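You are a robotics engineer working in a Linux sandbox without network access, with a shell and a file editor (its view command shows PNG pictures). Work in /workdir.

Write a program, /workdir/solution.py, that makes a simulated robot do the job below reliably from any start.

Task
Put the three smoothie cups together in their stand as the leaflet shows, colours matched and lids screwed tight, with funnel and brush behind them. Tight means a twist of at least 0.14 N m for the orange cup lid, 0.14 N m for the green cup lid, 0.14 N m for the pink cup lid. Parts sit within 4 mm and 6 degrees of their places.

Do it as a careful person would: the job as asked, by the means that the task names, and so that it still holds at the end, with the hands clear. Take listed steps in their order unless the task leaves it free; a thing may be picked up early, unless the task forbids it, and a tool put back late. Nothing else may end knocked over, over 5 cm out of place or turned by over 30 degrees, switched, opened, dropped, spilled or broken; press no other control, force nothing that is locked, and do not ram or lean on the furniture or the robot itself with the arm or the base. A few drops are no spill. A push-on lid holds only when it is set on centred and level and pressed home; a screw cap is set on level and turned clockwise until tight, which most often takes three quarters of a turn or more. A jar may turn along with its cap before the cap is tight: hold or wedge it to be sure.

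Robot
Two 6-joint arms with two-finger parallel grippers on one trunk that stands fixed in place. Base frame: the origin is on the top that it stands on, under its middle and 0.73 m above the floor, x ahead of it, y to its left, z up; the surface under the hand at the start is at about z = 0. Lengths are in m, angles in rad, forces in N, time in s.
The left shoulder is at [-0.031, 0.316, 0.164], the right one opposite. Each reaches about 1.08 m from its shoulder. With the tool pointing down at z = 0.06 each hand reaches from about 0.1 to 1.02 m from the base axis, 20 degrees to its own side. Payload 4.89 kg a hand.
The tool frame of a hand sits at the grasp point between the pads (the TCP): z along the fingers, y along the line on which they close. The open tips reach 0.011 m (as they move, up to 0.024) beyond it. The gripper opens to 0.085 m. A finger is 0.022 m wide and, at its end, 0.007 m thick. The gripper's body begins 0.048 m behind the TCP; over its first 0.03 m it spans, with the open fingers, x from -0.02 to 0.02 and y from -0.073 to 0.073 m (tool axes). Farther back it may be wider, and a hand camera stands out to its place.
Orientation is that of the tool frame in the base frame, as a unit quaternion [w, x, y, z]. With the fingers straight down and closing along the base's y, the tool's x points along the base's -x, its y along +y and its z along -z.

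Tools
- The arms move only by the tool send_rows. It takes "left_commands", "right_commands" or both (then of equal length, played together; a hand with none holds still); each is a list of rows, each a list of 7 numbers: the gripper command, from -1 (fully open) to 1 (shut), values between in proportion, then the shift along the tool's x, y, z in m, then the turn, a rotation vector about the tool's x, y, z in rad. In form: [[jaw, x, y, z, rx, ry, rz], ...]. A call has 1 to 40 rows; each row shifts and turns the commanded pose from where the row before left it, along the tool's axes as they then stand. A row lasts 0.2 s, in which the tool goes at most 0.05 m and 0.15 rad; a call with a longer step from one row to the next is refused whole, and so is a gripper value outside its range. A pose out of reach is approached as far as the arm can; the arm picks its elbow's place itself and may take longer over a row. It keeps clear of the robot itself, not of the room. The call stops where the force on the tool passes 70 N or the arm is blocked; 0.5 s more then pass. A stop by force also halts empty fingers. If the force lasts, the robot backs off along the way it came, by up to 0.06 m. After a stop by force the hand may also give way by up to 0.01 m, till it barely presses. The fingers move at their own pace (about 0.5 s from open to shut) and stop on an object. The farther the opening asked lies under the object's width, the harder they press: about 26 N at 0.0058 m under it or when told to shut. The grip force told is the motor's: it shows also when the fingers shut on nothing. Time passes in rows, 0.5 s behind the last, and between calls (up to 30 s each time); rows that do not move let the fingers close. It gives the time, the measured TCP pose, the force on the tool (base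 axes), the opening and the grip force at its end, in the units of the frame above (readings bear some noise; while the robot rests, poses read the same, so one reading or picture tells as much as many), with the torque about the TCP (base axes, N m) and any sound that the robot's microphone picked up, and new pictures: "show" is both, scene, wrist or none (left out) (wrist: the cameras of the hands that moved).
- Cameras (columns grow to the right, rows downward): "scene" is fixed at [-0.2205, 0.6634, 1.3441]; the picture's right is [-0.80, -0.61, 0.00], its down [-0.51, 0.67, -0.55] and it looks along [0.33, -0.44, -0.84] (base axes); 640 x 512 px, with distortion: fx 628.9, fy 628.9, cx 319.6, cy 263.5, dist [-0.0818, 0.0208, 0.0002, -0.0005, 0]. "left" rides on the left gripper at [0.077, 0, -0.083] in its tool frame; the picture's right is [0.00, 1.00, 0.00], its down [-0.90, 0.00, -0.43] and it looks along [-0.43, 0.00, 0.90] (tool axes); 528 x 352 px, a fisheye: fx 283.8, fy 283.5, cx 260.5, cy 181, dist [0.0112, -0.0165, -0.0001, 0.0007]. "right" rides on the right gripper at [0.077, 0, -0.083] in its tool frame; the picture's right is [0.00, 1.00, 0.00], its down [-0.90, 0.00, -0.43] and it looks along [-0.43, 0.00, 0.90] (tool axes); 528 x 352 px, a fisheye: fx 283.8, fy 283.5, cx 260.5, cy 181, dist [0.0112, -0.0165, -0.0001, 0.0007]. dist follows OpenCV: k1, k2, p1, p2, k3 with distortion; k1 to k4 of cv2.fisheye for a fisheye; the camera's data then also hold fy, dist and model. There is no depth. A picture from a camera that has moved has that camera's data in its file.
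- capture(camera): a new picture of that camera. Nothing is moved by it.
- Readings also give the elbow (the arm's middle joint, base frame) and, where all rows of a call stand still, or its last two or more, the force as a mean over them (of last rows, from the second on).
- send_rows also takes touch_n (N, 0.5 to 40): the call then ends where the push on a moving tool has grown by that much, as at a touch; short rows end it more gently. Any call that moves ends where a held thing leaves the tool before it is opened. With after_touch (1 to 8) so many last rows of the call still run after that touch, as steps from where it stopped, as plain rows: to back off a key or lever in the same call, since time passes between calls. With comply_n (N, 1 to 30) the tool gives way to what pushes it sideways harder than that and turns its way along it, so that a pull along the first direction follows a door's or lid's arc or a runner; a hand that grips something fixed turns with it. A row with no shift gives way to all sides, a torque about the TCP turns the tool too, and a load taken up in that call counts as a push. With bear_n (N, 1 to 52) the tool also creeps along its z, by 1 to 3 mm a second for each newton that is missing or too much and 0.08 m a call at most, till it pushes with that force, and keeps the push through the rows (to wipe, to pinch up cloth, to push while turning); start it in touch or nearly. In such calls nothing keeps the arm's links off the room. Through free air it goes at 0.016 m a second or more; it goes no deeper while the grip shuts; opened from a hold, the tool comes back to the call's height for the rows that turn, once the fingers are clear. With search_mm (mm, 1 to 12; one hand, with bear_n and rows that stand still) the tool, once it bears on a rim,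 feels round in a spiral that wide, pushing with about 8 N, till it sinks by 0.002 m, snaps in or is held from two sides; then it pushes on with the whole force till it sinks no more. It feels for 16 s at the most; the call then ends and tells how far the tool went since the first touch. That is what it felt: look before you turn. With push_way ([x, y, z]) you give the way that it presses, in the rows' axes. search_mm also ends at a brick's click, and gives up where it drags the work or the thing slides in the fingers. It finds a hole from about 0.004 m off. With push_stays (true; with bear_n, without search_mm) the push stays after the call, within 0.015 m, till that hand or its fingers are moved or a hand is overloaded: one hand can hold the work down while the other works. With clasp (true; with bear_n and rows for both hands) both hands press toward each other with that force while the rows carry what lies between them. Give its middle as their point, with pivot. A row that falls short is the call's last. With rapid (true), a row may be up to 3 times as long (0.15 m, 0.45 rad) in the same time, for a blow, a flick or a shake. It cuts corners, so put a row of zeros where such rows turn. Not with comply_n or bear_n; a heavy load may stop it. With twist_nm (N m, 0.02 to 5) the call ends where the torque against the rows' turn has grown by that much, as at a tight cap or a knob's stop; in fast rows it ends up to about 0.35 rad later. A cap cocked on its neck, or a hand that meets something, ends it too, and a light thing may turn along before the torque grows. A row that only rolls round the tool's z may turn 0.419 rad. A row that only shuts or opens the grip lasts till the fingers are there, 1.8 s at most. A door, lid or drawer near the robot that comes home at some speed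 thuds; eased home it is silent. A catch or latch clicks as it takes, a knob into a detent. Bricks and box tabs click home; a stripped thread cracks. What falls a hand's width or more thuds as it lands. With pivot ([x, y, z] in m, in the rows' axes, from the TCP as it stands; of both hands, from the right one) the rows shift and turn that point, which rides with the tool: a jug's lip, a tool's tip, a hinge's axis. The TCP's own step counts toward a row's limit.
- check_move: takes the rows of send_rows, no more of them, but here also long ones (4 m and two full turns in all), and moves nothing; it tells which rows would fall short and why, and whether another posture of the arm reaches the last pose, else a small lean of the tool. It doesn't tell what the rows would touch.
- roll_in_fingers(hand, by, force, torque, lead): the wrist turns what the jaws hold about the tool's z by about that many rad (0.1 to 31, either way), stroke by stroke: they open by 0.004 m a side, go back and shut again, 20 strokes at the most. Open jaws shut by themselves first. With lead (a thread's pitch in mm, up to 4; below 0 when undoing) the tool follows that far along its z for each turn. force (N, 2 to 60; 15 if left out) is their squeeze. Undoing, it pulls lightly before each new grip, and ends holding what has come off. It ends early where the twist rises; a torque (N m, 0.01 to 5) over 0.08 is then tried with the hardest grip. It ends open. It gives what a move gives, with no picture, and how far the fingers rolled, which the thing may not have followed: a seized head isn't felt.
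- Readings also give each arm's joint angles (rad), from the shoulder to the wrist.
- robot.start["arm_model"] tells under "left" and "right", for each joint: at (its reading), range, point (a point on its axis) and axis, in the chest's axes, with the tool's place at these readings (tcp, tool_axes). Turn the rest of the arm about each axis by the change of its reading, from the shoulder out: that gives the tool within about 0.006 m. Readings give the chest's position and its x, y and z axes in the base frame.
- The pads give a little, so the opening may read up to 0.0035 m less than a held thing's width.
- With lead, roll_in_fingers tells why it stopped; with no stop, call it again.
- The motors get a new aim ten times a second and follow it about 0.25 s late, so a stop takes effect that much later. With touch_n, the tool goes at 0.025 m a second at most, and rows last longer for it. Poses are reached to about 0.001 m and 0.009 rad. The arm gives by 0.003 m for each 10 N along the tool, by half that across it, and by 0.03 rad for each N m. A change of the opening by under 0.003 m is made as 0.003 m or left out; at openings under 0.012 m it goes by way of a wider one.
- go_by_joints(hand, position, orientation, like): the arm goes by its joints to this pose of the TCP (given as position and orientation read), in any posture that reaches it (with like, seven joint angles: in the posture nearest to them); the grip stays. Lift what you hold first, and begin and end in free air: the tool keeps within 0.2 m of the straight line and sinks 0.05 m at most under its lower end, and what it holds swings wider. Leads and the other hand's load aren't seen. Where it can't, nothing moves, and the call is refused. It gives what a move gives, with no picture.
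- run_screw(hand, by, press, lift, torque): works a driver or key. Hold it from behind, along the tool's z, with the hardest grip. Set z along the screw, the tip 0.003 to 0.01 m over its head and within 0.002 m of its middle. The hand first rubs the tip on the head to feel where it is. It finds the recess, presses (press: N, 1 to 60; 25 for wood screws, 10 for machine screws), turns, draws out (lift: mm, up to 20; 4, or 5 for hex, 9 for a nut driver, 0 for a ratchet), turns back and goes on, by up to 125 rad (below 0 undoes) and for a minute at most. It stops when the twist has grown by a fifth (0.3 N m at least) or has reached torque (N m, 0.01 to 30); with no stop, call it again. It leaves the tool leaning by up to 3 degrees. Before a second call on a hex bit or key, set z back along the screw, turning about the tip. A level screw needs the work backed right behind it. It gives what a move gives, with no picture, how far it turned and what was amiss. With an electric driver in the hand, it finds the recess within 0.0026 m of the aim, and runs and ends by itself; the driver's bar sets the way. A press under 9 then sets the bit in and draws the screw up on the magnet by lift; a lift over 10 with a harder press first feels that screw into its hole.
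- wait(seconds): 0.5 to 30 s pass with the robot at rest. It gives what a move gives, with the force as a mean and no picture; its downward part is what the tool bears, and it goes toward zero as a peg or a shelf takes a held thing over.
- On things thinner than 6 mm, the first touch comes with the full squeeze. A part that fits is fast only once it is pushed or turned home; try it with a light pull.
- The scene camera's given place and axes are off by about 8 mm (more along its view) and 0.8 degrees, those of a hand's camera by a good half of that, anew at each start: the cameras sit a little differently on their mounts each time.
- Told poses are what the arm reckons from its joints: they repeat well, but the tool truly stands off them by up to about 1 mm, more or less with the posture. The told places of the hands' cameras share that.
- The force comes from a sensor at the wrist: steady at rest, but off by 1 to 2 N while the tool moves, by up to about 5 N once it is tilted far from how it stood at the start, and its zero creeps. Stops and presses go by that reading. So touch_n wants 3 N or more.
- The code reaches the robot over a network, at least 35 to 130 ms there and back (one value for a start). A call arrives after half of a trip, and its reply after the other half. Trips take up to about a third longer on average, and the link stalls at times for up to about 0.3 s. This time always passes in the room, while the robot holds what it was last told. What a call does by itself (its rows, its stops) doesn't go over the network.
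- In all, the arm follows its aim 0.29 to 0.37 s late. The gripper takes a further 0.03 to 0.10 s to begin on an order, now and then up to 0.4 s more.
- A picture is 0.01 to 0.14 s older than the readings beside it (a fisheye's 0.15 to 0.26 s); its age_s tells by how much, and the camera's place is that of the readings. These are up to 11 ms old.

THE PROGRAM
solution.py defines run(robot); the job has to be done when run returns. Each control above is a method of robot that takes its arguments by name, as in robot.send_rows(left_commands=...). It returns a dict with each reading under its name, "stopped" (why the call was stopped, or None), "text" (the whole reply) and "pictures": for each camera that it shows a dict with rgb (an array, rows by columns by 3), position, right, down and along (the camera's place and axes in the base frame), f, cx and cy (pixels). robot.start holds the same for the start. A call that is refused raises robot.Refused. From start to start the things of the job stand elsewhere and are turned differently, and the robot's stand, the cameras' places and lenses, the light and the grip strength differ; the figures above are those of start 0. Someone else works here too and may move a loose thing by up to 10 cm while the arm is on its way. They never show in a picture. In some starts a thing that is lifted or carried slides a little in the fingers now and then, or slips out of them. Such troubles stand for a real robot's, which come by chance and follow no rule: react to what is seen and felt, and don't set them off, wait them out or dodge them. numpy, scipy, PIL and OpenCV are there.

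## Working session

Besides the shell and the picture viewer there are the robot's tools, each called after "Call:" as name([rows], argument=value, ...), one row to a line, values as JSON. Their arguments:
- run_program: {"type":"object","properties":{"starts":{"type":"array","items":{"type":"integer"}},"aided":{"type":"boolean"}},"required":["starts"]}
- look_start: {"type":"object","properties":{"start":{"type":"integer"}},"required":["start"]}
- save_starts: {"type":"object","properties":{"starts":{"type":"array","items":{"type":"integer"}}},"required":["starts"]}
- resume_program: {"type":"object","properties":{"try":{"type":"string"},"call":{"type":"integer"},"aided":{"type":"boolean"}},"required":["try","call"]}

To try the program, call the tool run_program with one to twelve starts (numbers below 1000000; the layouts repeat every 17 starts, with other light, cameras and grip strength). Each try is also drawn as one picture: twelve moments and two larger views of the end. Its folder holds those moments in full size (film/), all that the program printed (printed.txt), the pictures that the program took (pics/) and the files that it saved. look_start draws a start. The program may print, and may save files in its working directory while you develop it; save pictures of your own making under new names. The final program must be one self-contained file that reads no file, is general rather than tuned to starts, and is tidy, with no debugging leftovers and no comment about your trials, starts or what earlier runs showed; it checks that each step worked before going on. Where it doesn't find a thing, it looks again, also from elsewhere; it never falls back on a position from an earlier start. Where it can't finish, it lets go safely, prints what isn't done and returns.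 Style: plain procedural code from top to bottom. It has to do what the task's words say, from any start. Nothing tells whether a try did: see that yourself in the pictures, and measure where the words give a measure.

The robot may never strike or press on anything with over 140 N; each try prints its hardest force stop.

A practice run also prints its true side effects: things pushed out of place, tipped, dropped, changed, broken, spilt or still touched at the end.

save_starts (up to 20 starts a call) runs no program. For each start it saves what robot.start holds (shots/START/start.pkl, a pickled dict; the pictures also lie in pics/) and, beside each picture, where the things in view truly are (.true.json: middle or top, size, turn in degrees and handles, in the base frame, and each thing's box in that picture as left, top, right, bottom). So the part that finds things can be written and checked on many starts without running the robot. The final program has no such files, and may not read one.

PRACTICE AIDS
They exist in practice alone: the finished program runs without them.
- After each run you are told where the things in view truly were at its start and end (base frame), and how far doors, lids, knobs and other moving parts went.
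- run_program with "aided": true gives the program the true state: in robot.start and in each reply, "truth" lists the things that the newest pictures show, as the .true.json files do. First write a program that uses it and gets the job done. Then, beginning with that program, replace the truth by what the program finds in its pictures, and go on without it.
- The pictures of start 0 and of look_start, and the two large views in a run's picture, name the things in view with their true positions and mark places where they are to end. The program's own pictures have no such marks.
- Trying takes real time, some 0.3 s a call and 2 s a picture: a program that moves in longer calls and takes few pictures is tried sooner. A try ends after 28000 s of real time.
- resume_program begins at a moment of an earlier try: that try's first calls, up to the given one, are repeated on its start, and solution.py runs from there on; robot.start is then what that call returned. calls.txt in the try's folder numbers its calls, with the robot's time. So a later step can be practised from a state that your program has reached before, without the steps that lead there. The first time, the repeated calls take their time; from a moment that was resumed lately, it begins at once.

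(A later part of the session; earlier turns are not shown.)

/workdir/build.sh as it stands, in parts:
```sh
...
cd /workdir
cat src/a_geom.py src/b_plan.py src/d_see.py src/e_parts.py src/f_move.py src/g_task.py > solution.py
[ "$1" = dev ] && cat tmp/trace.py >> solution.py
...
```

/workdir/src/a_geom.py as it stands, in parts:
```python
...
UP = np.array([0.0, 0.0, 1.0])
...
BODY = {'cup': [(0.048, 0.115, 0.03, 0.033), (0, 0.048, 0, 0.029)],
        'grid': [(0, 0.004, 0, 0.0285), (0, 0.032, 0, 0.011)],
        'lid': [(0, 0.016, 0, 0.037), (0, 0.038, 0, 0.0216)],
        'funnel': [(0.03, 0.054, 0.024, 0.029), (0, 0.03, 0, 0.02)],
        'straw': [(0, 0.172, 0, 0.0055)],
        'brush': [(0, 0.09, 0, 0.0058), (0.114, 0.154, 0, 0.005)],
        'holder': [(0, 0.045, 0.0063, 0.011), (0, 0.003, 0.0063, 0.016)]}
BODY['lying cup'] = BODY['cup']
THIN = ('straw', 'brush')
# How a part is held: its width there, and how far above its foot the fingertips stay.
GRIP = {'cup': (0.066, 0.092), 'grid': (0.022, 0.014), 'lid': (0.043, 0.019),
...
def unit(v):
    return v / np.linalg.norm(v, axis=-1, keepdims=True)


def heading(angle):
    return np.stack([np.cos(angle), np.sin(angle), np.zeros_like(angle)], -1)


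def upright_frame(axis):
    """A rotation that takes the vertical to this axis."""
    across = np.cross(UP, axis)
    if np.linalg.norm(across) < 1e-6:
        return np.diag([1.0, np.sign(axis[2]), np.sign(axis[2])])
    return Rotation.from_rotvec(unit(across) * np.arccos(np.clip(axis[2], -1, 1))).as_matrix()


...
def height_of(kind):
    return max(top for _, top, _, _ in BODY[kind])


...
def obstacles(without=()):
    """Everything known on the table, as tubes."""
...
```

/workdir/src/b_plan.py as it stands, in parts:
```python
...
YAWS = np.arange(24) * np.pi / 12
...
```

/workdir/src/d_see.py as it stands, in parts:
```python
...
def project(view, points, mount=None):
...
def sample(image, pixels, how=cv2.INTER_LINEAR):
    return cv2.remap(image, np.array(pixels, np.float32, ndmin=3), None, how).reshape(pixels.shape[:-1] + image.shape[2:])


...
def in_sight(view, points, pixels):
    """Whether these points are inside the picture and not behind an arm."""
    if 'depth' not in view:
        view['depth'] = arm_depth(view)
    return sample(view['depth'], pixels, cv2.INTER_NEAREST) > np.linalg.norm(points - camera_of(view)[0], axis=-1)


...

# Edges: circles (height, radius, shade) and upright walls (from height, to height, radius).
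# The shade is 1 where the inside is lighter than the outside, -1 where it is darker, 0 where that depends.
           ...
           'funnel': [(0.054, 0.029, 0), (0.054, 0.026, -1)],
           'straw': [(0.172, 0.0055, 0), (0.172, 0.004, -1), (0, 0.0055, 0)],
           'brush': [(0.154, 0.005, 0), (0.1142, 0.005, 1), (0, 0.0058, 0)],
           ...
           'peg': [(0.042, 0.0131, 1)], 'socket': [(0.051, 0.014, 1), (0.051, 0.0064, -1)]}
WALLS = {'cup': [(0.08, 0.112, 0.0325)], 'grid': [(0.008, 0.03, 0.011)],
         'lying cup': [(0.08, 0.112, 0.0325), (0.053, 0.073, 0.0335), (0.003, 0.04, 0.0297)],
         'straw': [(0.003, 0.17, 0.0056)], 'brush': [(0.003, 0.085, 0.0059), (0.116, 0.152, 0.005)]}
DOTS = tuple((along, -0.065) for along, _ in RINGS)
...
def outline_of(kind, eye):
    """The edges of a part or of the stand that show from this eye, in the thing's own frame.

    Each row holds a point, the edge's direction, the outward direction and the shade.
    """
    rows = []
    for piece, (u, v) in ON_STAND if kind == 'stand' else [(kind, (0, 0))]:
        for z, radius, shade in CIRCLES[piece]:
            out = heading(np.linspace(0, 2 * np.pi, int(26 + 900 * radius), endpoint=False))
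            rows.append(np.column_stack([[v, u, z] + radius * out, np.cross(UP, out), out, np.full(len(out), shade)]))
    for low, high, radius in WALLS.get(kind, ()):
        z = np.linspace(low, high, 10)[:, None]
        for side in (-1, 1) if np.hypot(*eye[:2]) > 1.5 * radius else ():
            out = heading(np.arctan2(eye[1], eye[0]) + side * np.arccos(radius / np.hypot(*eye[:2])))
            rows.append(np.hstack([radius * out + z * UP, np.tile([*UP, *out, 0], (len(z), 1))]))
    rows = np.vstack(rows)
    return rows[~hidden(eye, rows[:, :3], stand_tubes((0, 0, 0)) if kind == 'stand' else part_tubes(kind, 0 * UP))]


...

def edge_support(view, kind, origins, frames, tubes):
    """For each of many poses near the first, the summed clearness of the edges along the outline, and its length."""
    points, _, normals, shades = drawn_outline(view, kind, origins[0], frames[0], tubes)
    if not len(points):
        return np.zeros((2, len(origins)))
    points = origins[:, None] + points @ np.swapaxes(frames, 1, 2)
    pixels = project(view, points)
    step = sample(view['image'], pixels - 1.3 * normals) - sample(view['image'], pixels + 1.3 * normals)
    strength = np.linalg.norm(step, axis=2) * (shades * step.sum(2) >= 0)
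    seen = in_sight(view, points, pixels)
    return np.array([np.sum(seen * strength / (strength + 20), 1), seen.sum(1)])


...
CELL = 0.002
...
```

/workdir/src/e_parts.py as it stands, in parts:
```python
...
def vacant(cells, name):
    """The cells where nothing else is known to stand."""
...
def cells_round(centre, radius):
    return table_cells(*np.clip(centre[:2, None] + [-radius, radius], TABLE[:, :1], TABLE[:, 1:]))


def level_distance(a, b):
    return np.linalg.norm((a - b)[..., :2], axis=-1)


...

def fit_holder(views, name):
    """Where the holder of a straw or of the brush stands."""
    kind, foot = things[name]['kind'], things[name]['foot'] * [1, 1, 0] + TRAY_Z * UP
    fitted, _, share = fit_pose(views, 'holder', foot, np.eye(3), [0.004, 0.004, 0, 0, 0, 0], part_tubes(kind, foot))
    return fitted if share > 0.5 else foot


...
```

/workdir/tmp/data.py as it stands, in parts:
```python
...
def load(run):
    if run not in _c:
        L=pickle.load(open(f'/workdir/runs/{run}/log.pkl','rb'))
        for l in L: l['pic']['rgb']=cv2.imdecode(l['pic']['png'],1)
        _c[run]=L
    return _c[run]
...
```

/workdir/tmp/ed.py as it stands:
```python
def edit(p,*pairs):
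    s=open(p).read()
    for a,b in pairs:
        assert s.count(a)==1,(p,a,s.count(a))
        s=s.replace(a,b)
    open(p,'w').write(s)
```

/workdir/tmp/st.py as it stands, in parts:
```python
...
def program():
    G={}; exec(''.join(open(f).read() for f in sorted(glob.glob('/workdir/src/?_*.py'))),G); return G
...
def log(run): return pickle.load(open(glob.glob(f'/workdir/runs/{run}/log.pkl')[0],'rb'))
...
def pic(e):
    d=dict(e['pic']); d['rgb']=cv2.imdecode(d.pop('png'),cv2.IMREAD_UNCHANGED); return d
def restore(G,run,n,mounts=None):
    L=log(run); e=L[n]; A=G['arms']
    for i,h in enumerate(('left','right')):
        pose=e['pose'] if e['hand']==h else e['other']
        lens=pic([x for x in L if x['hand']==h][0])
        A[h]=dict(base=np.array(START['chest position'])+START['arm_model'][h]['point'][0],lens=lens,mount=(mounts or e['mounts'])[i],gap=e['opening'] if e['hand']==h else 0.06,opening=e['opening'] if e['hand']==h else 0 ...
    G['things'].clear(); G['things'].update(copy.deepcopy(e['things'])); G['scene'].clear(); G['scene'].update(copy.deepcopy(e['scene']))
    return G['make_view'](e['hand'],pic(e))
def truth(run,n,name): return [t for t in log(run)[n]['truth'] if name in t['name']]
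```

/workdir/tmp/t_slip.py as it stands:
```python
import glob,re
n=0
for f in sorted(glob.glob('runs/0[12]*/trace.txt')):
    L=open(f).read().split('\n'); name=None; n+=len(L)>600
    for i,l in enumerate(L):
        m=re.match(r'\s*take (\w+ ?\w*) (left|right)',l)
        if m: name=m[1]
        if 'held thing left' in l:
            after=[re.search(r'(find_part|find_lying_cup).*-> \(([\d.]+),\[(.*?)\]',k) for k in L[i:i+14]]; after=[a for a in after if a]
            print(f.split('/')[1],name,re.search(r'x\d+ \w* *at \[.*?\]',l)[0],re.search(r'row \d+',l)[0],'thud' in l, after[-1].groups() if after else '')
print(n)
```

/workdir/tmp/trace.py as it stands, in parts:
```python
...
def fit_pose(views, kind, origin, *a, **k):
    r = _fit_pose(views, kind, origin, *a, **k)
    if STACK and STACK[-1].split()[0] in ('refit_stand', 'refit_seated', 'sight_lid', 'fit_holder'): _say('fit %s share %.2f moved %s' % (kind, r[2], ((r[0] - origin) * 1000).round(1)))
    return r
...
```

View /workdir/tmp/fun_a.png

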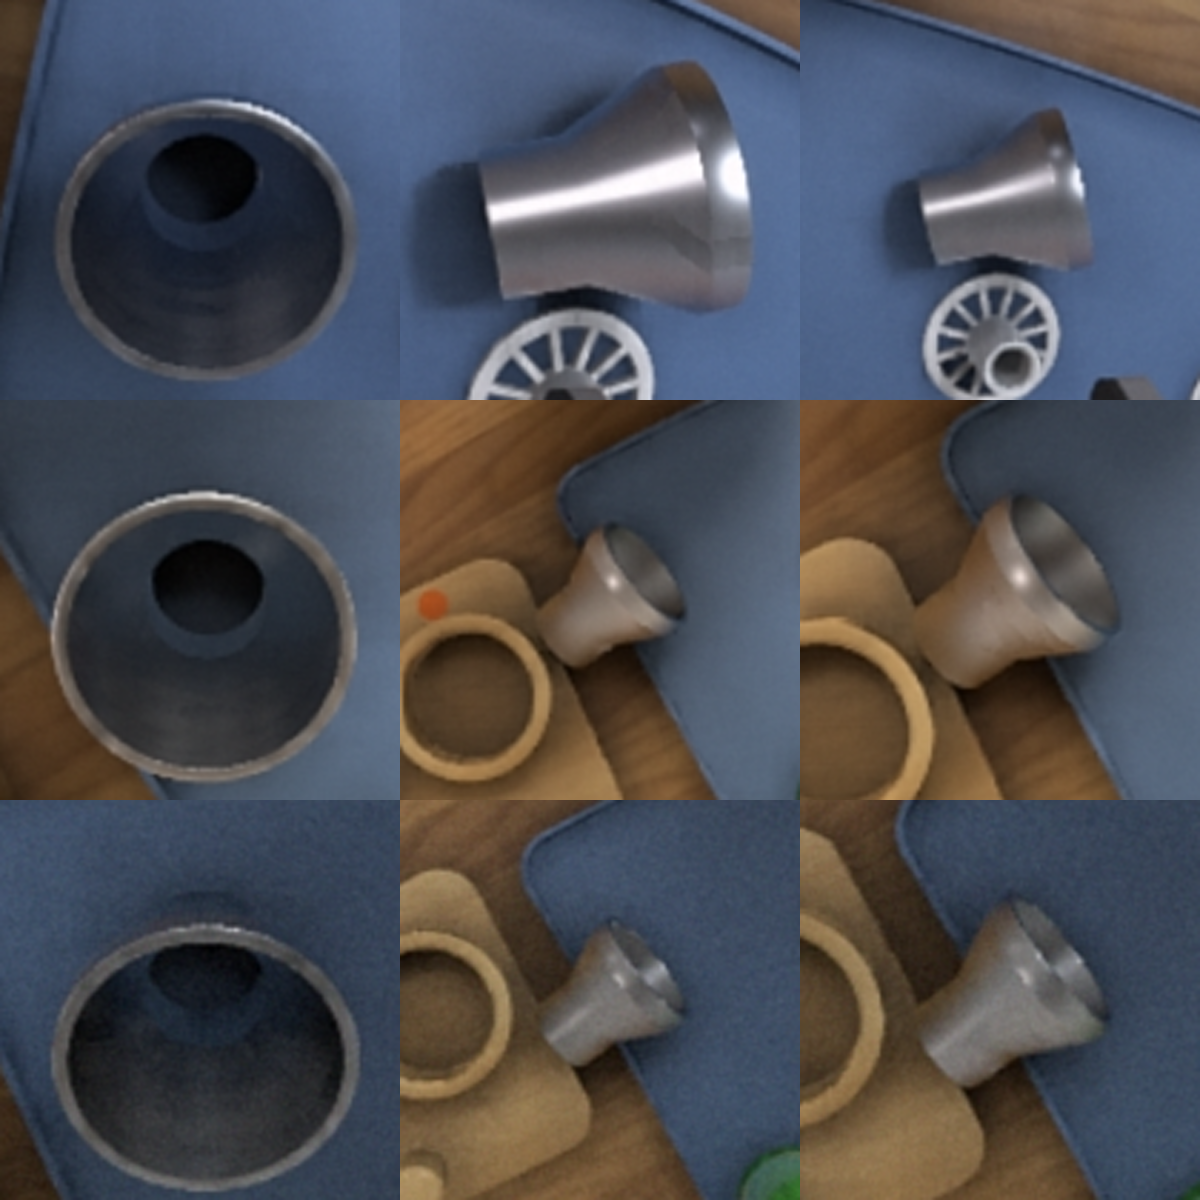

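```bash
cd /workdir && cat > tmp/t_fun3.py <<'E'
import sys; sys.path.insert(0,'/workdir/tmp')
import st, numpy as np, cv2
G=st.program()
v=st.restore(G,'030_start130',15)
c=np.array([0.247,0.473,0.029])
eye=G['camera_of'](v)[0]; print(eye)
ims=[]
for n in (15,16,18):
    v=st.restore(G,'030_start130',n); print(G['camera_of'](v)[0])
    s=0.0002
    g=np.stack(np.meshgrid(np.arange(-0.045,0.045,s)+c[0],np.arange(-0.045,0.045,s)+c[1],[0.029],indexing='ij'),-1)[:,:,0]
    im=G['sample'](v['image'],G['project'](v,g),cv2.INTER_CUBIC).clip(0,255).astype(np.uint8).copy()
    for k in range(25,450,50):
        cv2.line(im,(k,0),(k,449),(0,255,0),1); cv2.line(im,(0,k),(449,k),(0,255,0),1)
    ims.append(im)
cv2.imwrite('tmp/fun_b.png',np.hstack(ims)[...,::-1])
E
OMP_NUM_THREADS=1 python3 tmp/t_fun3.py; OMP_NUM_THREADS=1 python3 tmp/t_slip.py 2>&1 | tail -40 | cut -c1-170
```

```text
[0.23319659 0.38385989 0.19954382]
[0.23319659 0.38385989 0.19954382]
[0.21855307 0.3791308  0.30671248]
[0.2652814  0.53902878 0.33489536]
019_start29 orange lid x27  at [0.3462, -0.2602, 0.1984] row 5 False ('find_part', '0.836', '0.3464 -0.2593 0.0050')
020_start30 green cup x13  at [0.3857, 0.2601, 0.2935] row 8 True ('find_part', '0.440', '0.4035 0.3625 0.0050')
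020_start32 orange lid x26  at [0.3303, -0.2409, 0.248] row 6 True ('find_part', '0.863', '0.3490 -0.2363 0.0000')
020_start33 second grid x20  at [0.2871, 0.5156, 0.1649] row 4 False ('find_part', '0.691', '0.2778 0.5059 0.0050')
020_start44 funnel x10  at [0.2662, 0.3179, 0.1866] row 4 False ('find_part', '0.587', '0.2482 0.3229 0.0050')
020_start44 second grid x22  at [0.3235, 0.5416, 0.1706] row 4 False ('find_part', '0.753', '0.3173 0.5343 0.0050')
020_start44 second grid x22  at [0.3739, 0.4294, 0.2686] row 11 True ('find_part', '0.753', '0.3573 0.4742 0.0050')
020_start48 green lid x13  at [0.3343, -0.0334, 0.0834] row 1 False ('find_part', '0.810', '0.3331 -0.0343 0.0050')
020_start53 orange cup x11  at [0.2373, 0.167, 0.3238] row 11 True ('find_part', '0.074', '0.3563 0.1900 0.0000')
022_start104 orange cup x11  at [0.3814, 0.283, 0.2781] row 5 True ('find_lying_cup', '0.766', '0.4058 0.3187 0.0359')
022_start53 funnel x7  at [0.3062, 0.156, 0.197] row 5 False ('find_part', '0.459', '0.3126 0.1847 0.0050')
022_start53 funnel x2  at [0.314, 0.1842, 0.0926] row 2 False ('find_part', '0.514', '0.3130 0.1833 0.0050')
025_start111 funnel x10  at [0.2399, 0.3399, 0.261] row 6 True ('find_part', '0.638', '0.2346 0.3566 0.0050')
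025_start116 green cup x18  at [0.3746, 0.3693, 0.2895] row 8 True ('find_lying_cup', '0.741', '0.3767 0.4312 0.0356')
025_start44 green cup x12  at [0.4039, 0.2948, 0.2791] row 5 True ('find_lying_cup', '0.645', '0.3587 0.2420 0.0347')
025_start44 orange straw x3  at [0.2193, -0.1238, 0.2329] row 3 False ('find_part', '0.669', '0.2207 -0.1236 0.0050')
026_start53 orange cup x21  at [0.4263, 0.2503, 0.1873] row 5 False ('find_lying_cup', '0.699', '0.3865 0.2114 0.0355')
027_start123 orange straw x3  at [0.2171, -0.0122, 0.233] row 3 False ('find_part', '0.667', '0.2171 -0.0118 0.0050')
027_start124 pink cup x22  at [0.3558, 0.5162, 0.2645] row 4 False ('find_part', '0.518', '0.3612 0.5173 0.0050')
57
```

View /workdir/tmp/fun_b.png

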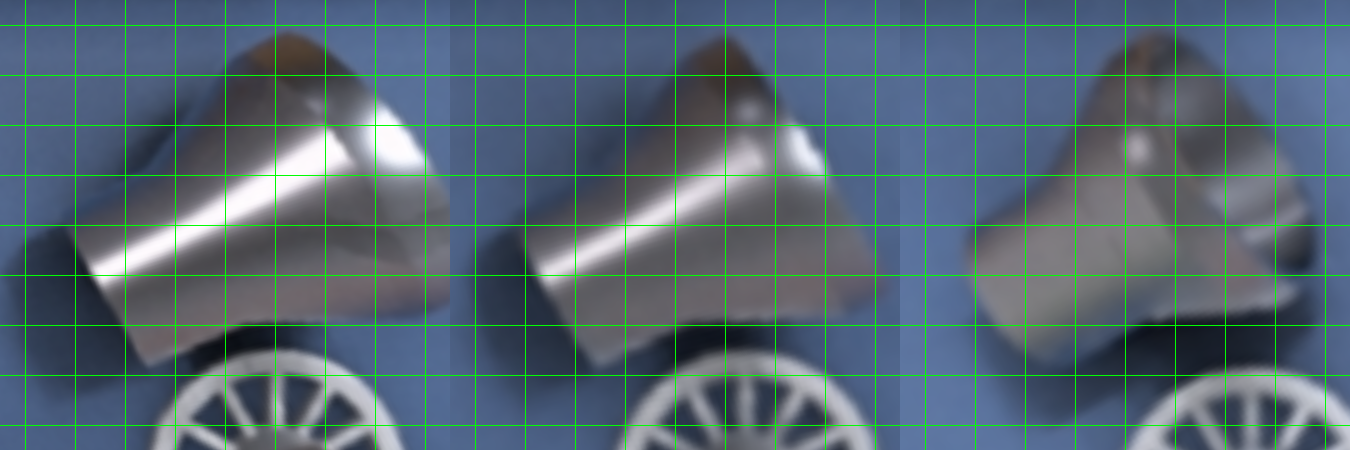

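```bash
cd /workdir && cp -r src tmp/src_030 && cat > tmp/e31.py <<'E'
import sys; sys.path.insert(0,'/workdir/tmp')
from ed import edit
edit('src/a_geom.py',
("BODY['lying cup'] = BODY['cup']\n",
"""BODY['lying cup'] = BODY['cup']
BODY['lying funnel'] = [(0, 0.054, 0, 0.016), (0.029, 0.054, 0, 0.02), (0.038, 0.054, 0, 0.0245), (0.047, 0.054, 0, 0.0288)]
"""))
edit('src/d_see.py',
("# Edges: circles (height, radius, shade) and upright walls (from height, to height, radius).",
 "# Edges: circles (height, radius, shade) and walls (from height, to height, and the radius at each)."),
("""           'straw': [(0.172, 0.0055, 0)""","""           'lying funnel': [(0.054, 0.029, 0), (0, 0.0163, 0)],
           'straw': [(0.172, 0.0055, 0)"""),
("""WALLS = {'cup': [(0.08, 0.112, 0.0325)], 'grid': [(0.008, 0.03, 0.011)],
         'lying cup': [(0.08, 0.112, 0.0325), (0.053, 0.073, 0.0335), (0.003, 0.04, 0.0297)],
         'straw': [(0.003, 0.17, 0.0056)], 'brush': [(0.003, 0.085, 0.0059), (0.116, 0.152, 0.005)]}""",
"""WALLS = {'cup': [(0.08, 0.112, 0.0325, 0.0325)], 'grid': [(0.008, 0.03, 0.011, 0.011)],
         'lying cup': [(0.08, 0.112, 0.0325, 0.0325), (0.053, 0.073, 0.0335, 0.0335), (0.003, 0.04, 0.0297, 0.0297)],
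         'lying funnel': [(0.001, 0.019, 0.0163, 0.0168), (0.021, 0.046, 0.0172, 0.0286)],
         'straw': [(0.003, 0.17, 0.0056, 0.0056)], 'brush': [(0.003, 0.085, 0.0059, 0.0059), (0.116, 0.152, 0.005, 0.005)]}"""),
("""    for low, high, radius in WALLS.get(kind, ()):
        z = np.linspace(low, high, 10)[:, None]
        for side in (-1, 1) if np.hypot(*eye[:2]) > 1.5 * radius else ():
            out = heading(np.arctan2(eye[1], eye[0]) + side * np.arccos(radius / np.hypot(*eye[:2])))
            rows.append(np.hstack([radius * out + z * UP, np.tile([*UP, *out, 0], (len(z), 1))]))
""","""    for low, high, narrow, wide in WALLS.get(kind, ()):
        cosine = (narrow + (wide - narrow) * (eye[2] - low) / (high - low)) / (np.hypot(*eye[:2]) + 1e-9)
        for side in (-1, 1) if abs(cosine) < 0.67 else ():
            out = heading(np.arctan2(eye[1], eye[0]) + side * np.arccos(cosine))
            start, end = narrow * out + low * UP, wide * out + high * UP
            rows.append(np.hstack([np.linspace(start, end, 10), np.tile([*unit(end - start), *out, 0], (10, 1))]))
"""))
E
python3 tmp/e31.py && cat > tmp/t_fun4.py <<'E'
import sys; sys.path.insert(0,'/workdir/tmp')
import st, numpy as np, cv2
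from scipy.optimize import least_squares
G=st.program(); UP=G['UP']
cases=[('030_start130',15),('030_start130',16),('030_start130',18),('030_start135',16),('030_start138',15),('030_start135',15)]
ims=[]
for run,n in cases:
    v=st.restore(G,run,n); t=st.truth(run,n,'funnel')[0]; c=np.array(t['centre']); el=np.radians(90-t['tilt'])
    best=(0,)
    for a in np.arange(12)*np.pi/6:
        axis=np.cos(el)*G['heading'](np.array(a))+np.sin(el)*UP
        side=G['unit'](np.cross(axis,UP)); frame=np.column_stack([np.cross(side,axis),side,axis])
        f,fr,s=G['fit_pose']([v],'lying funnel',c-0.027*axis,frame,[0.001,0.004,0.004,0.27,0.03,0],G['obstacles'](['funnel']),0.027)
        if s>best[0]: best=(s,f,fr)
    s,f,fr=best; print(run,n,round(s,2),(f+0.027*fr[:,2]-c).round(4),fr[:,2].round(3))
    pts,pix,nor,_=G['drawn_outline'](v,'lying funnel',f,fr,G['obstacles'](['funnel']))
    cx,cy=G['project'](v,c).astype(int); h=60; k=400/(2*h)
    im=cv2.resize(cv2.copyMakeBorder(st.pic(st.log(run)[n])['rgb'],h,h,h,h,cv2.BORDER_CONSTANT)[cy:cy+2*h,cx:cx+2*h],(400,400),interpolation=cv2.INTER_CUBIC)
    for p in pix: cv2.circle(im,tuple((((p-[cx-h,cy-h])+0.5)*k-0.5).round().astype(int).tolist()),1,(0,255,0),-1)
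    ims.append(im)
cv2.imwrite('tmp/fun_c.png',np.vstack([np.hstack(ims[:3]),np.hstack(ims[3:])])[...,::-1])
E
OMP_NUM_THREADS=1 python3 tmp/t_fun4.py
```

```text
030_start130 15 0.82 [0.0011 0.0005 0.    ] [-0.497  0.834  0.239]
030_start130 16 0.75 [0.001  0.0002 0.0002] [-0.496  0.839  0.222]
030_start130 18 0.75 [0.0005 0.0004 0.0006] [-0.481  0.849  0.22 ]
030_start135 16 0.77 [ 0.0015 -0.0002  0.0001] [-0.143  0.899  0.413]
030_start138 15 0.79 [-0.0003 -0.0001  0.0003] [-0.149  0.956  0.252]
030_start135 15 0.85 [ 0.0007 -0.0004  0.    ] [-0.122  0.903  0.411]
```

View /workdir/tmp/fun_c.png

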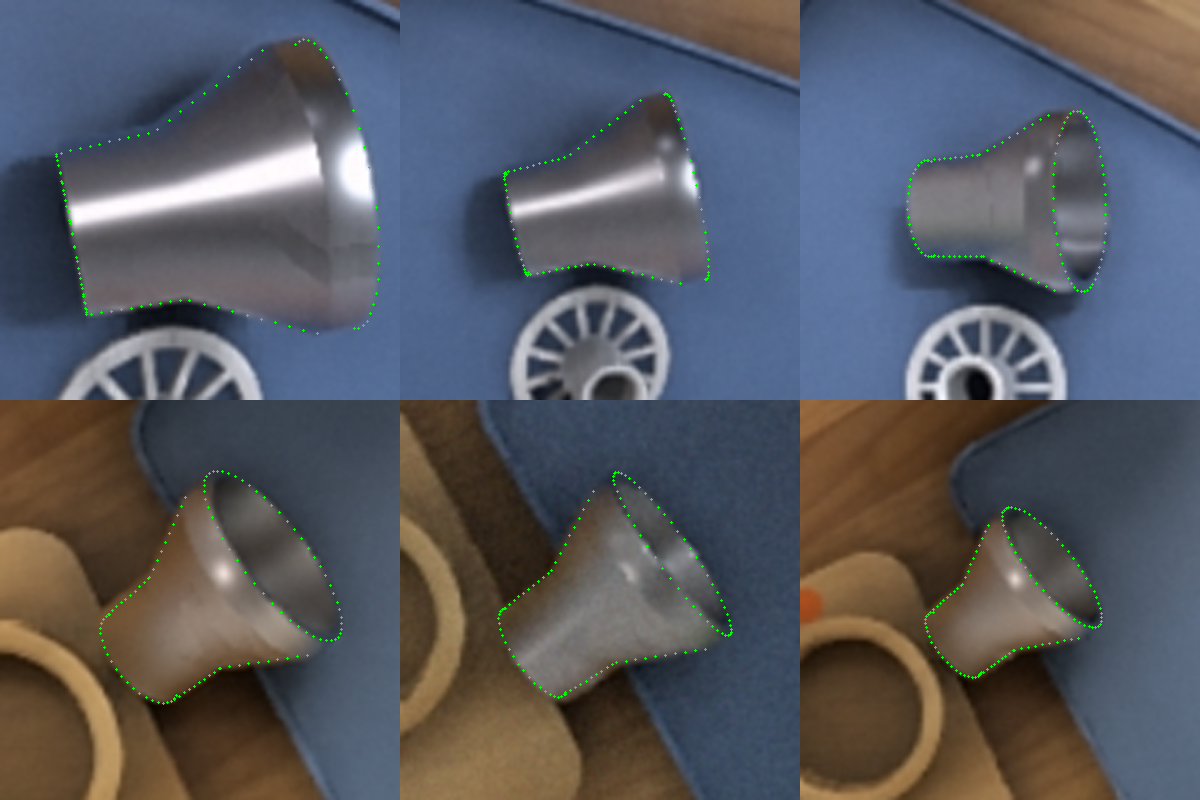

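```bash
cd /workdir && cat > tmp/e32.py <<'E'
import sys; sys.path.insert(0,'/workdir/tmp')
from ed import edit
edit('src/e_parts.py',
('''def fit_holder(views, name):''',
'''def find_lying_funnel(views, name, centre, radius):
    """The same for the funnel, which mirrors the colours round it and so is known by its outline in the last view."""
    view, middle = views[-1], height_of('funnel') / 2
    cells = cells_round(centre, radius + 0.08) + 0.028 * UP
    pixels = project(view, cells)
    slope_x, slope_y = np.gradient(np.log(sample(view['image'], pixels) + 20), axis=(0, 1))
    edges = np.sum((slope_x + 1j * slope_y) ** 2, -1) * in_sight(view, cells, pixels)
    edges /= np.abs(edges) + 0.003
    frames = [upright_frame(unit(heading(yaw) + 0.3 * UP)) @ Rotation.from_rotvec((yaw + np.pi) * UP).as_matrix() for yaw in YAWS]
    scores = []
    for frame in frames:
        outline = outline_of('lying funnel', middle * UP + 0.3 * frame[2])
        points, tangents = (outline[:, :3] - middle * UP) @ frame.T, outline[:, 3:6] @ frame.T
        kernel = np.zeros((45, 45), complex)
        np.add.at(kernel, tuple((points[:, :2] / CELL + 22.5).astype(int).T), -(tangents[:, :2] @ [1, 1j]) ** 2)
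        scores.append(cv2.GaussianBlur(sum(cv2.filter2D(part(edges), -1, part(kernel)) for part in (np.real, np.imag)), (0, 0), 0.8))
    scores = np.array(scores) * (level_distance(cells, centre) < radius + middle)
    best = 0, None, UP
    for _ in range(4):
        turn, *cell = np.unravel_index(scores.argmax(), scores.shape)
        place, frame = cells[tuple(cell)], frames[turn]
        foot, frame, share = fit_pose([view], 'lying funnel', place - middle * frame[:, 2], frame,
                                      [0.004, 0.005, 0.007, 0.15, 0.15, 0], obstacles([name]), middle)
        if share > best[0] and level_distance(foot, centre) < radius:
            best = share, foot, frame[:, 2]
        scores[np.ix_(np.cos(YAWS - YAWS[turn]) > 0.8)] *= level_distance(cells, place) > 0.02
    return best


def fit_holder(views, name):'''))
E
python3 tmp/e32.py && cat > tmp/t_fun5.py <<'E'
import sys,time; sys.path.insert(0,'/workdir/tmp')
import st, numpy as np
G=st.program(); UP=G['UP']
for run,first in (('030_start130',15),('030_start135',15),('030_start138',14)):
    L=st.log(run); t=st.truth(run,first,'funnel')[0]; c=np.array(t['centre'])
    out=[]
    for n in range(first,len(L)):
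        v=st.restore(G,run,n); eye,ax=G['camera_of'](v); look=eye-ax[:,2]*eye[2]/ax[2,2]
        seen=G['visible'](v,c+0.03*G['heading'](G['YAWS']),()).mean()
        t0=time.time(); s,f,a=G['find_lying_funnel']([v],'funnel',look,0.22); dt=time.time()-t0
        err=np.linalg.norm(f+0.027*a-c)*1000 if f is not None else -1
        d=G['level_distance'](look,c)
        out.append('%d%s:%.2f/%.0f'%(n,'*(%.2f,%.0f°)'%(d,np.degrees(np.arccos(G['unit'](eye-c)[2]))) if seen>0.8 and d<0.24 else '',s,err))
    print(run,'%.1fs'%dt,' '.join(out))
E
OMP_NUM_THREADS=1 python3 tmp/t_fun5.py
```

```text
030_start130 0.5s 15*(0.09,28°):0.39/208 16*(0.09,19°):0.82/1 17*(0.19,23°):0.77/228 18*(0.07,13°):0.84/3 19:0.60/126 20*(0.11,22°):0.61/134 21*(0.17,18°):0.83/2 22:0.76/151 23:0.90/225 24:0.67/134 25:0.75/151 26*(0.23,31°):0.69/196 27:0.82/192 28:0.73/142 29:0.55/314 30:0.86/314 31:0.57/487 32*(0.10,21°):0.47/180 33*(0.02,4°):0.89/2 34:0.64/495 35:0.59/533 36:0.54/501 37:0.57/696 38:0.48/672 39:0.64/721 40:0.58/993 41:0.67/813 42:0.47/882 43:0.71/995 44:0.63/1037 45:0.63/1049 46:0.72/151
030_start135 0.7s 15*(0.08,4°):0.81/2 16*(0.07,3°):0.77/2 17:0.80/119 18:0.54/304 19:0.73/210 20*(0.23,31°):0.89/2 21:0.64/220 22:0.44/220 23:0.66/274 24:0.58/211 25:0.52/398 26:0.54/207 27:0.58/369 28:0.55/445 29:0.66/358 30:0.64/367 31:0.87/390 32:0.60/603 33:0.59/611 34*(0.20,25°):0.84/3 35:0.52/642 36:0.58/602 37*(0.10,20°):0.75/2 38*(0.12,24°):0.69/26 39*(0.14,21°):0.75/7 40:0.63/883 41:0.67/886 42:0.71/694 43*(0.14,32°):0.64/118
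030_start138 0.7s 14*(0.15,9°):0.87/2 15*(0.04,12°):0.75/3 16*(0.17,15°):0.88/2 17*(0.15,18°):0.73/1 18*(0.16,38°):0.64/119 19:0.60/283 20:0.82/130 21:0.65/134 22*(0.23,36°):0.75/286 23:0.70/126 24:0.74/175 25:0.64/66 26:0.72/330 27:0.57/372 28:0.64/368 29:0.72/358 30:0.47/292 31:0.57/371 32:0.56/517 33:0.53/595 34:0.62/418 35:0.64/627 36:0.68/372 37:0.51/377 38:0.42/505 39*(0.10,7°):0.89/3 40*(0.06,12°):0.75/4 41*(0.18,27°):0.80/1 42:0.59/620 43:0.63/612 44:0.69/574 45*(0.19,15°):0.87/4
```

```bash
cd /workdir && cat > tmp/t_fun6.py <<'E'
import sys,time,pickle; sys.path.insert(0,'/workdir/tmp')
import st, numpy as np
G=st.program(); UP=G['UP']
src=open('src/e_parts.py').read(); a=src.index('def find_lying_funnel'); b=src.index('def fit_holder')
code=src[a:b].replace("        if share > best[0]","        CAND.append((scores.max(),share,foot,frame,vacant(place[None],name)[0]))\n        if share > best[0]")
G['CAND']=C=[]; exec(code,G)
rows=[]
for run,first in (('030_start130',15),('030_start135',15),('030_start138',14)):
    L=st.log(run); t=st.truth(run,first,'funnel')[0]; c=np.array(t['centre'])
    for n in range(first,len(L)):
        v=st.restore(G,run,n); eye,ax=G['camera_of'](v); look=eye-ax[:,2]*eye[2]/ax[2,2]
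        C.clear(); G['find_lying_funnel']([v],'funnel',look,0.22)
        for rank,(sc,s,f,fr,vac) in enumerate(C):
            err=np.linalg.norm(f+0.027*fr[:,2]-c)*1000
            tubes=G['obstacles'](['funnel'])
            sup,seen=G['edge_support'](v,'lying funnel',f[None],fr[None],tubes)[:,0]
            total=len(G['outline_of']('lying funnel',(eye-f)@fr))
            rows.append((run[-3:],n,rank,sc,s,sup/max(seen,1),seen/total,vac,err,np.degrees(np.arccos(G['unit'](eye-f)[2]))))
pickle.dump(rows,open('tmp/fun_rows.pkl','wb'))
print('TRUE'); [print('%s %d r%d tmpl %.1f share %.2f sup %.2f vis %.2f vac %d err %.0f ang %.0f'%r) for r in rows if r[8]<5]
print('FALSE'); [print('%s %d r%d tmpl %.1f share %.2f sup %.2f vis %.2f vac %d err %.0f ang %.0f'%r) for r in sorted([r for r in rows if r[8]>=5],key=lambda r:-r[3]*r[4]*r[6])[:22]]
E
OMP_NUM_THREADS=1 python3 tmp/t_fun6.py
```

```text
TRUE
130 16 r1 tmpl 32.3 share 0.82 sup 0.64 vis 1.00 vac 1 err 1 ang 16
130 17 r3 tmpl 31.4 share 0.76 sup 0.71 vis 1.00 vac 1 err 1 ang 18
130 18 r0 tmpl 37.1 share 0.84 sup 0.64 vis 1.00 vac 1 err 3 ang 16
130 21 r1 tmpl 34.7 share 0.83 sup 0.68 vis 0.86 vac 1 err 2 ang 18
130 33 r0 tmpl 38.0 share 0.89 sup 0.66 vis 1.00 vac 1 err 2 ang 4
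135 15 r0 tmpl 44.0 share 0.81 sup 0.68 vis 1.00 vac 1 err 2 ang 1
135 16 r0 tmpl 36.9 share 0.77 sup 0.63 vis 1.00 vac 1 err 2 ang 5
135 20 r0 tmpl 38.8 share 0.89 sup 0.69 vis 0.78 vac 1 err 2 ang 28
135 34 r0 tmpl 45.3 share 0.84 sup 0.68 vis 0.86 vac 1 err 3 ang 24
135 37 r1 tmpl 31.6 share 0.75 sup 0.61 vis 1.00 vac 1 err 2 ang 22
138 14 r0 tmpl 36.2 share 0.87 sup 0.61 vis 1.00 vac 1 err 2 ang 10
138 15 r0 tmpl 34.8 share 0.75 sup 0.60 vis 1.00 vac 1 err 3 ang 13
138 16 r0 tmpl 43.0 share 0.88 sup 0.68 vis 0.88 vac 1 err 2 ang 12
138 17 r0 tmpl 44.3 share 0.73 sup 0.66 vis 1.00 vac 1 err 1 ang 21
138 39 r0 tmpl 39.3 share 0.89 sup 0.62 vis 1.00 vac 1 err 3 ang 7
138 40 r0 tmpl 39.6 share 0.75 sup 0.57 vis 1.00 vac 1 err 4 ang 16
138 41 r0 tmpl 37.9 share 0.80 sup 0.60 vis 0.99 vac 1 err 1 ang 27
138 45 r0 tmpl 40.5 share 0.87 sup 0.68 vis 1.00 vac 1 err 4 ang 12
FALSE
130 22 r0 tmpl 37.0 share 0.76 sup 0.67 vis 0.89 vac 1 err 151 ang 9
130 46 r0 tmpl 37.1 share 0.72 sup 0.60 vis 0.91 vac 1 err 151 ang 7
135 38 r0 tmpl 35.4 share 0.69 sup 0.57 vis 0.98 vac 1 err 26 ang 27
135 25 r0 tmpl 36.2 share 0.66 sup 0.64 vis 0.99 vac 0 err 596 ang 48
130 32 r0 tmpl 34.3 share 0.69 sup 0.66 vis 1.00 vac 0 err 122 ang 33
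130 25 r0 tmpl 35.4 share 0.75 sup 0.62 vis 0.89 vac 1 err 151 ang 25
135 15 r2 tmpl 33.0 share 0.74 sup 0.57 vis 0.93 vac 1 err 13 ang 6
138 22 r0 tmpl 29.9 share 0.75 sup 0.56 vis 0.99 vac 0 err 286 ang 28
138 26 r1 tmpl 30.3 share 0.72 sup 0.47 vis 1.00 vac 1 err 330 ang 12
130 28 r1 tmpl 29.7 share 0.73 sup 0.68 vis 1.00 vac 0 err 142 ang 10
130 26 r0 tmpl 31.6 share 0.69 sup 0.59 vis 1.00 vac 0 err 196 ang 24
135 39 r0 tmpl 30.0 share 0.75 sup 0.64 vis 0.95 vac 1 err 7 ang 24
130 43 r0 tmpl 31.6 share 0.67 sup 0.57 vis 1.00 vac 1 err 999 ang 24
130 23 r0 tmpl 35.7 share 0.90 sup 0.71 vis 0.66 vac 1 err 225 ang 12
130 22 r1 tmpl 33.9 share 0.62 sup 0.43 vis 1.00 vac 1 err 190 ang 27
135 23 r0 tmpl 33.3 share 0.66 sup 0.59 vis 0.93 vac 1 err 274 ang 11
135 16 r2 tmpl 31.8 share 0.63 sup 0.52 vis 1.00 vac 0 err 253 ang 43
130 46 r1 tmpl 33.5 share 0.60 sup 0.54 vis 1.00 vac 1 err 187 ang 17
138 16 r1 tmpl 37.1 share 0.87 sup 0.73 vis 0.62 vac 1 err 132 ang 20
130 30 r0 tmpl 34.4 share 0.86 sup 0.69 vis 0.67 vac 1 err 314 ang 17
135 28 r0 tmpl 33.3 share 0.61 sup 0.55 vis 0.98 vac 1 err 332 ang 26
130 30 r1 tmpl 30.0 share 0.66 sup 0.55 vis 1.00 vac 0 err 492 ang 32
```

```bash
cd /workdir && cat > tmp/t_fun7.py <<'E'
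import sys,time,pickle; sys.path.insert(0,'/workdir/tmp')
import st, numpy as np, cv2
G=st.program(); UP=G['UP']
src=open('src/e_parts.py').read(); a=src.index('def find_lying_funnel'); b=src.index('def fit_holder')
code=src[a:b].replace("        if share > best[0]","        CAND.append((scores.max(),share,foot,frame,vacant(place[None],name)[0]))\n        if share > best[0]")
G['CAND']=C=[]; exec(code,G)
rows=pickle.load(open('tmp/fun_rows.pkl','rb')); ims=[]
for r in sorted([r for r in rows if r[8]>=5],key=lambda r:-r[3]*r[4]*r[6])[:20]:
    run,n='030_start'+r[0],r[1]
    v=st.restore(G,run,n); eye,ax=G['camera_of'](v); look=eye-ax[:,2]*eye[2]/ax[2,2]
    C.clear(); G['find_lying_funnel']([v],'funnel',look,0.22); _,s,f,fr,_=C[r[2]]
    pts,pix,nor,_=G['drawn_outline'](v,'lying funnel',f,fr,G['obstacles'](['funnel']))
    cx,cy=G['project'](v,f+0.027*fr[:,2]).astype(int); h=50; k=240/(2*h)
    im=cv2.resize(cv2.copyMakeBorder(st.pic(st.log(run)[n])['rgb'],h,h,h,h,cv2.BORDER_CONSTANT)[cy:cy+2*h,cx:cx+2*h],(240,240),interpolation=cv2.INTER_CUBIC)
    for p in pix: cv2.circle(im,tuple((((p-[cx-h,cy-h])+0.5)*k-0.5).round().astype(int).tolist()),1,(255,255,0),-1)
    ims.append(im)
cv2.imwrite('tmp/fun_d.png',np.vstack([np.hstack(ims[i:i+5]) for i in range(0,20,5)])[...,::-1])
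E
OMP_NUM_THREADS=1 python3 tmp/t_fun7.py
```

```text
(no output)
```

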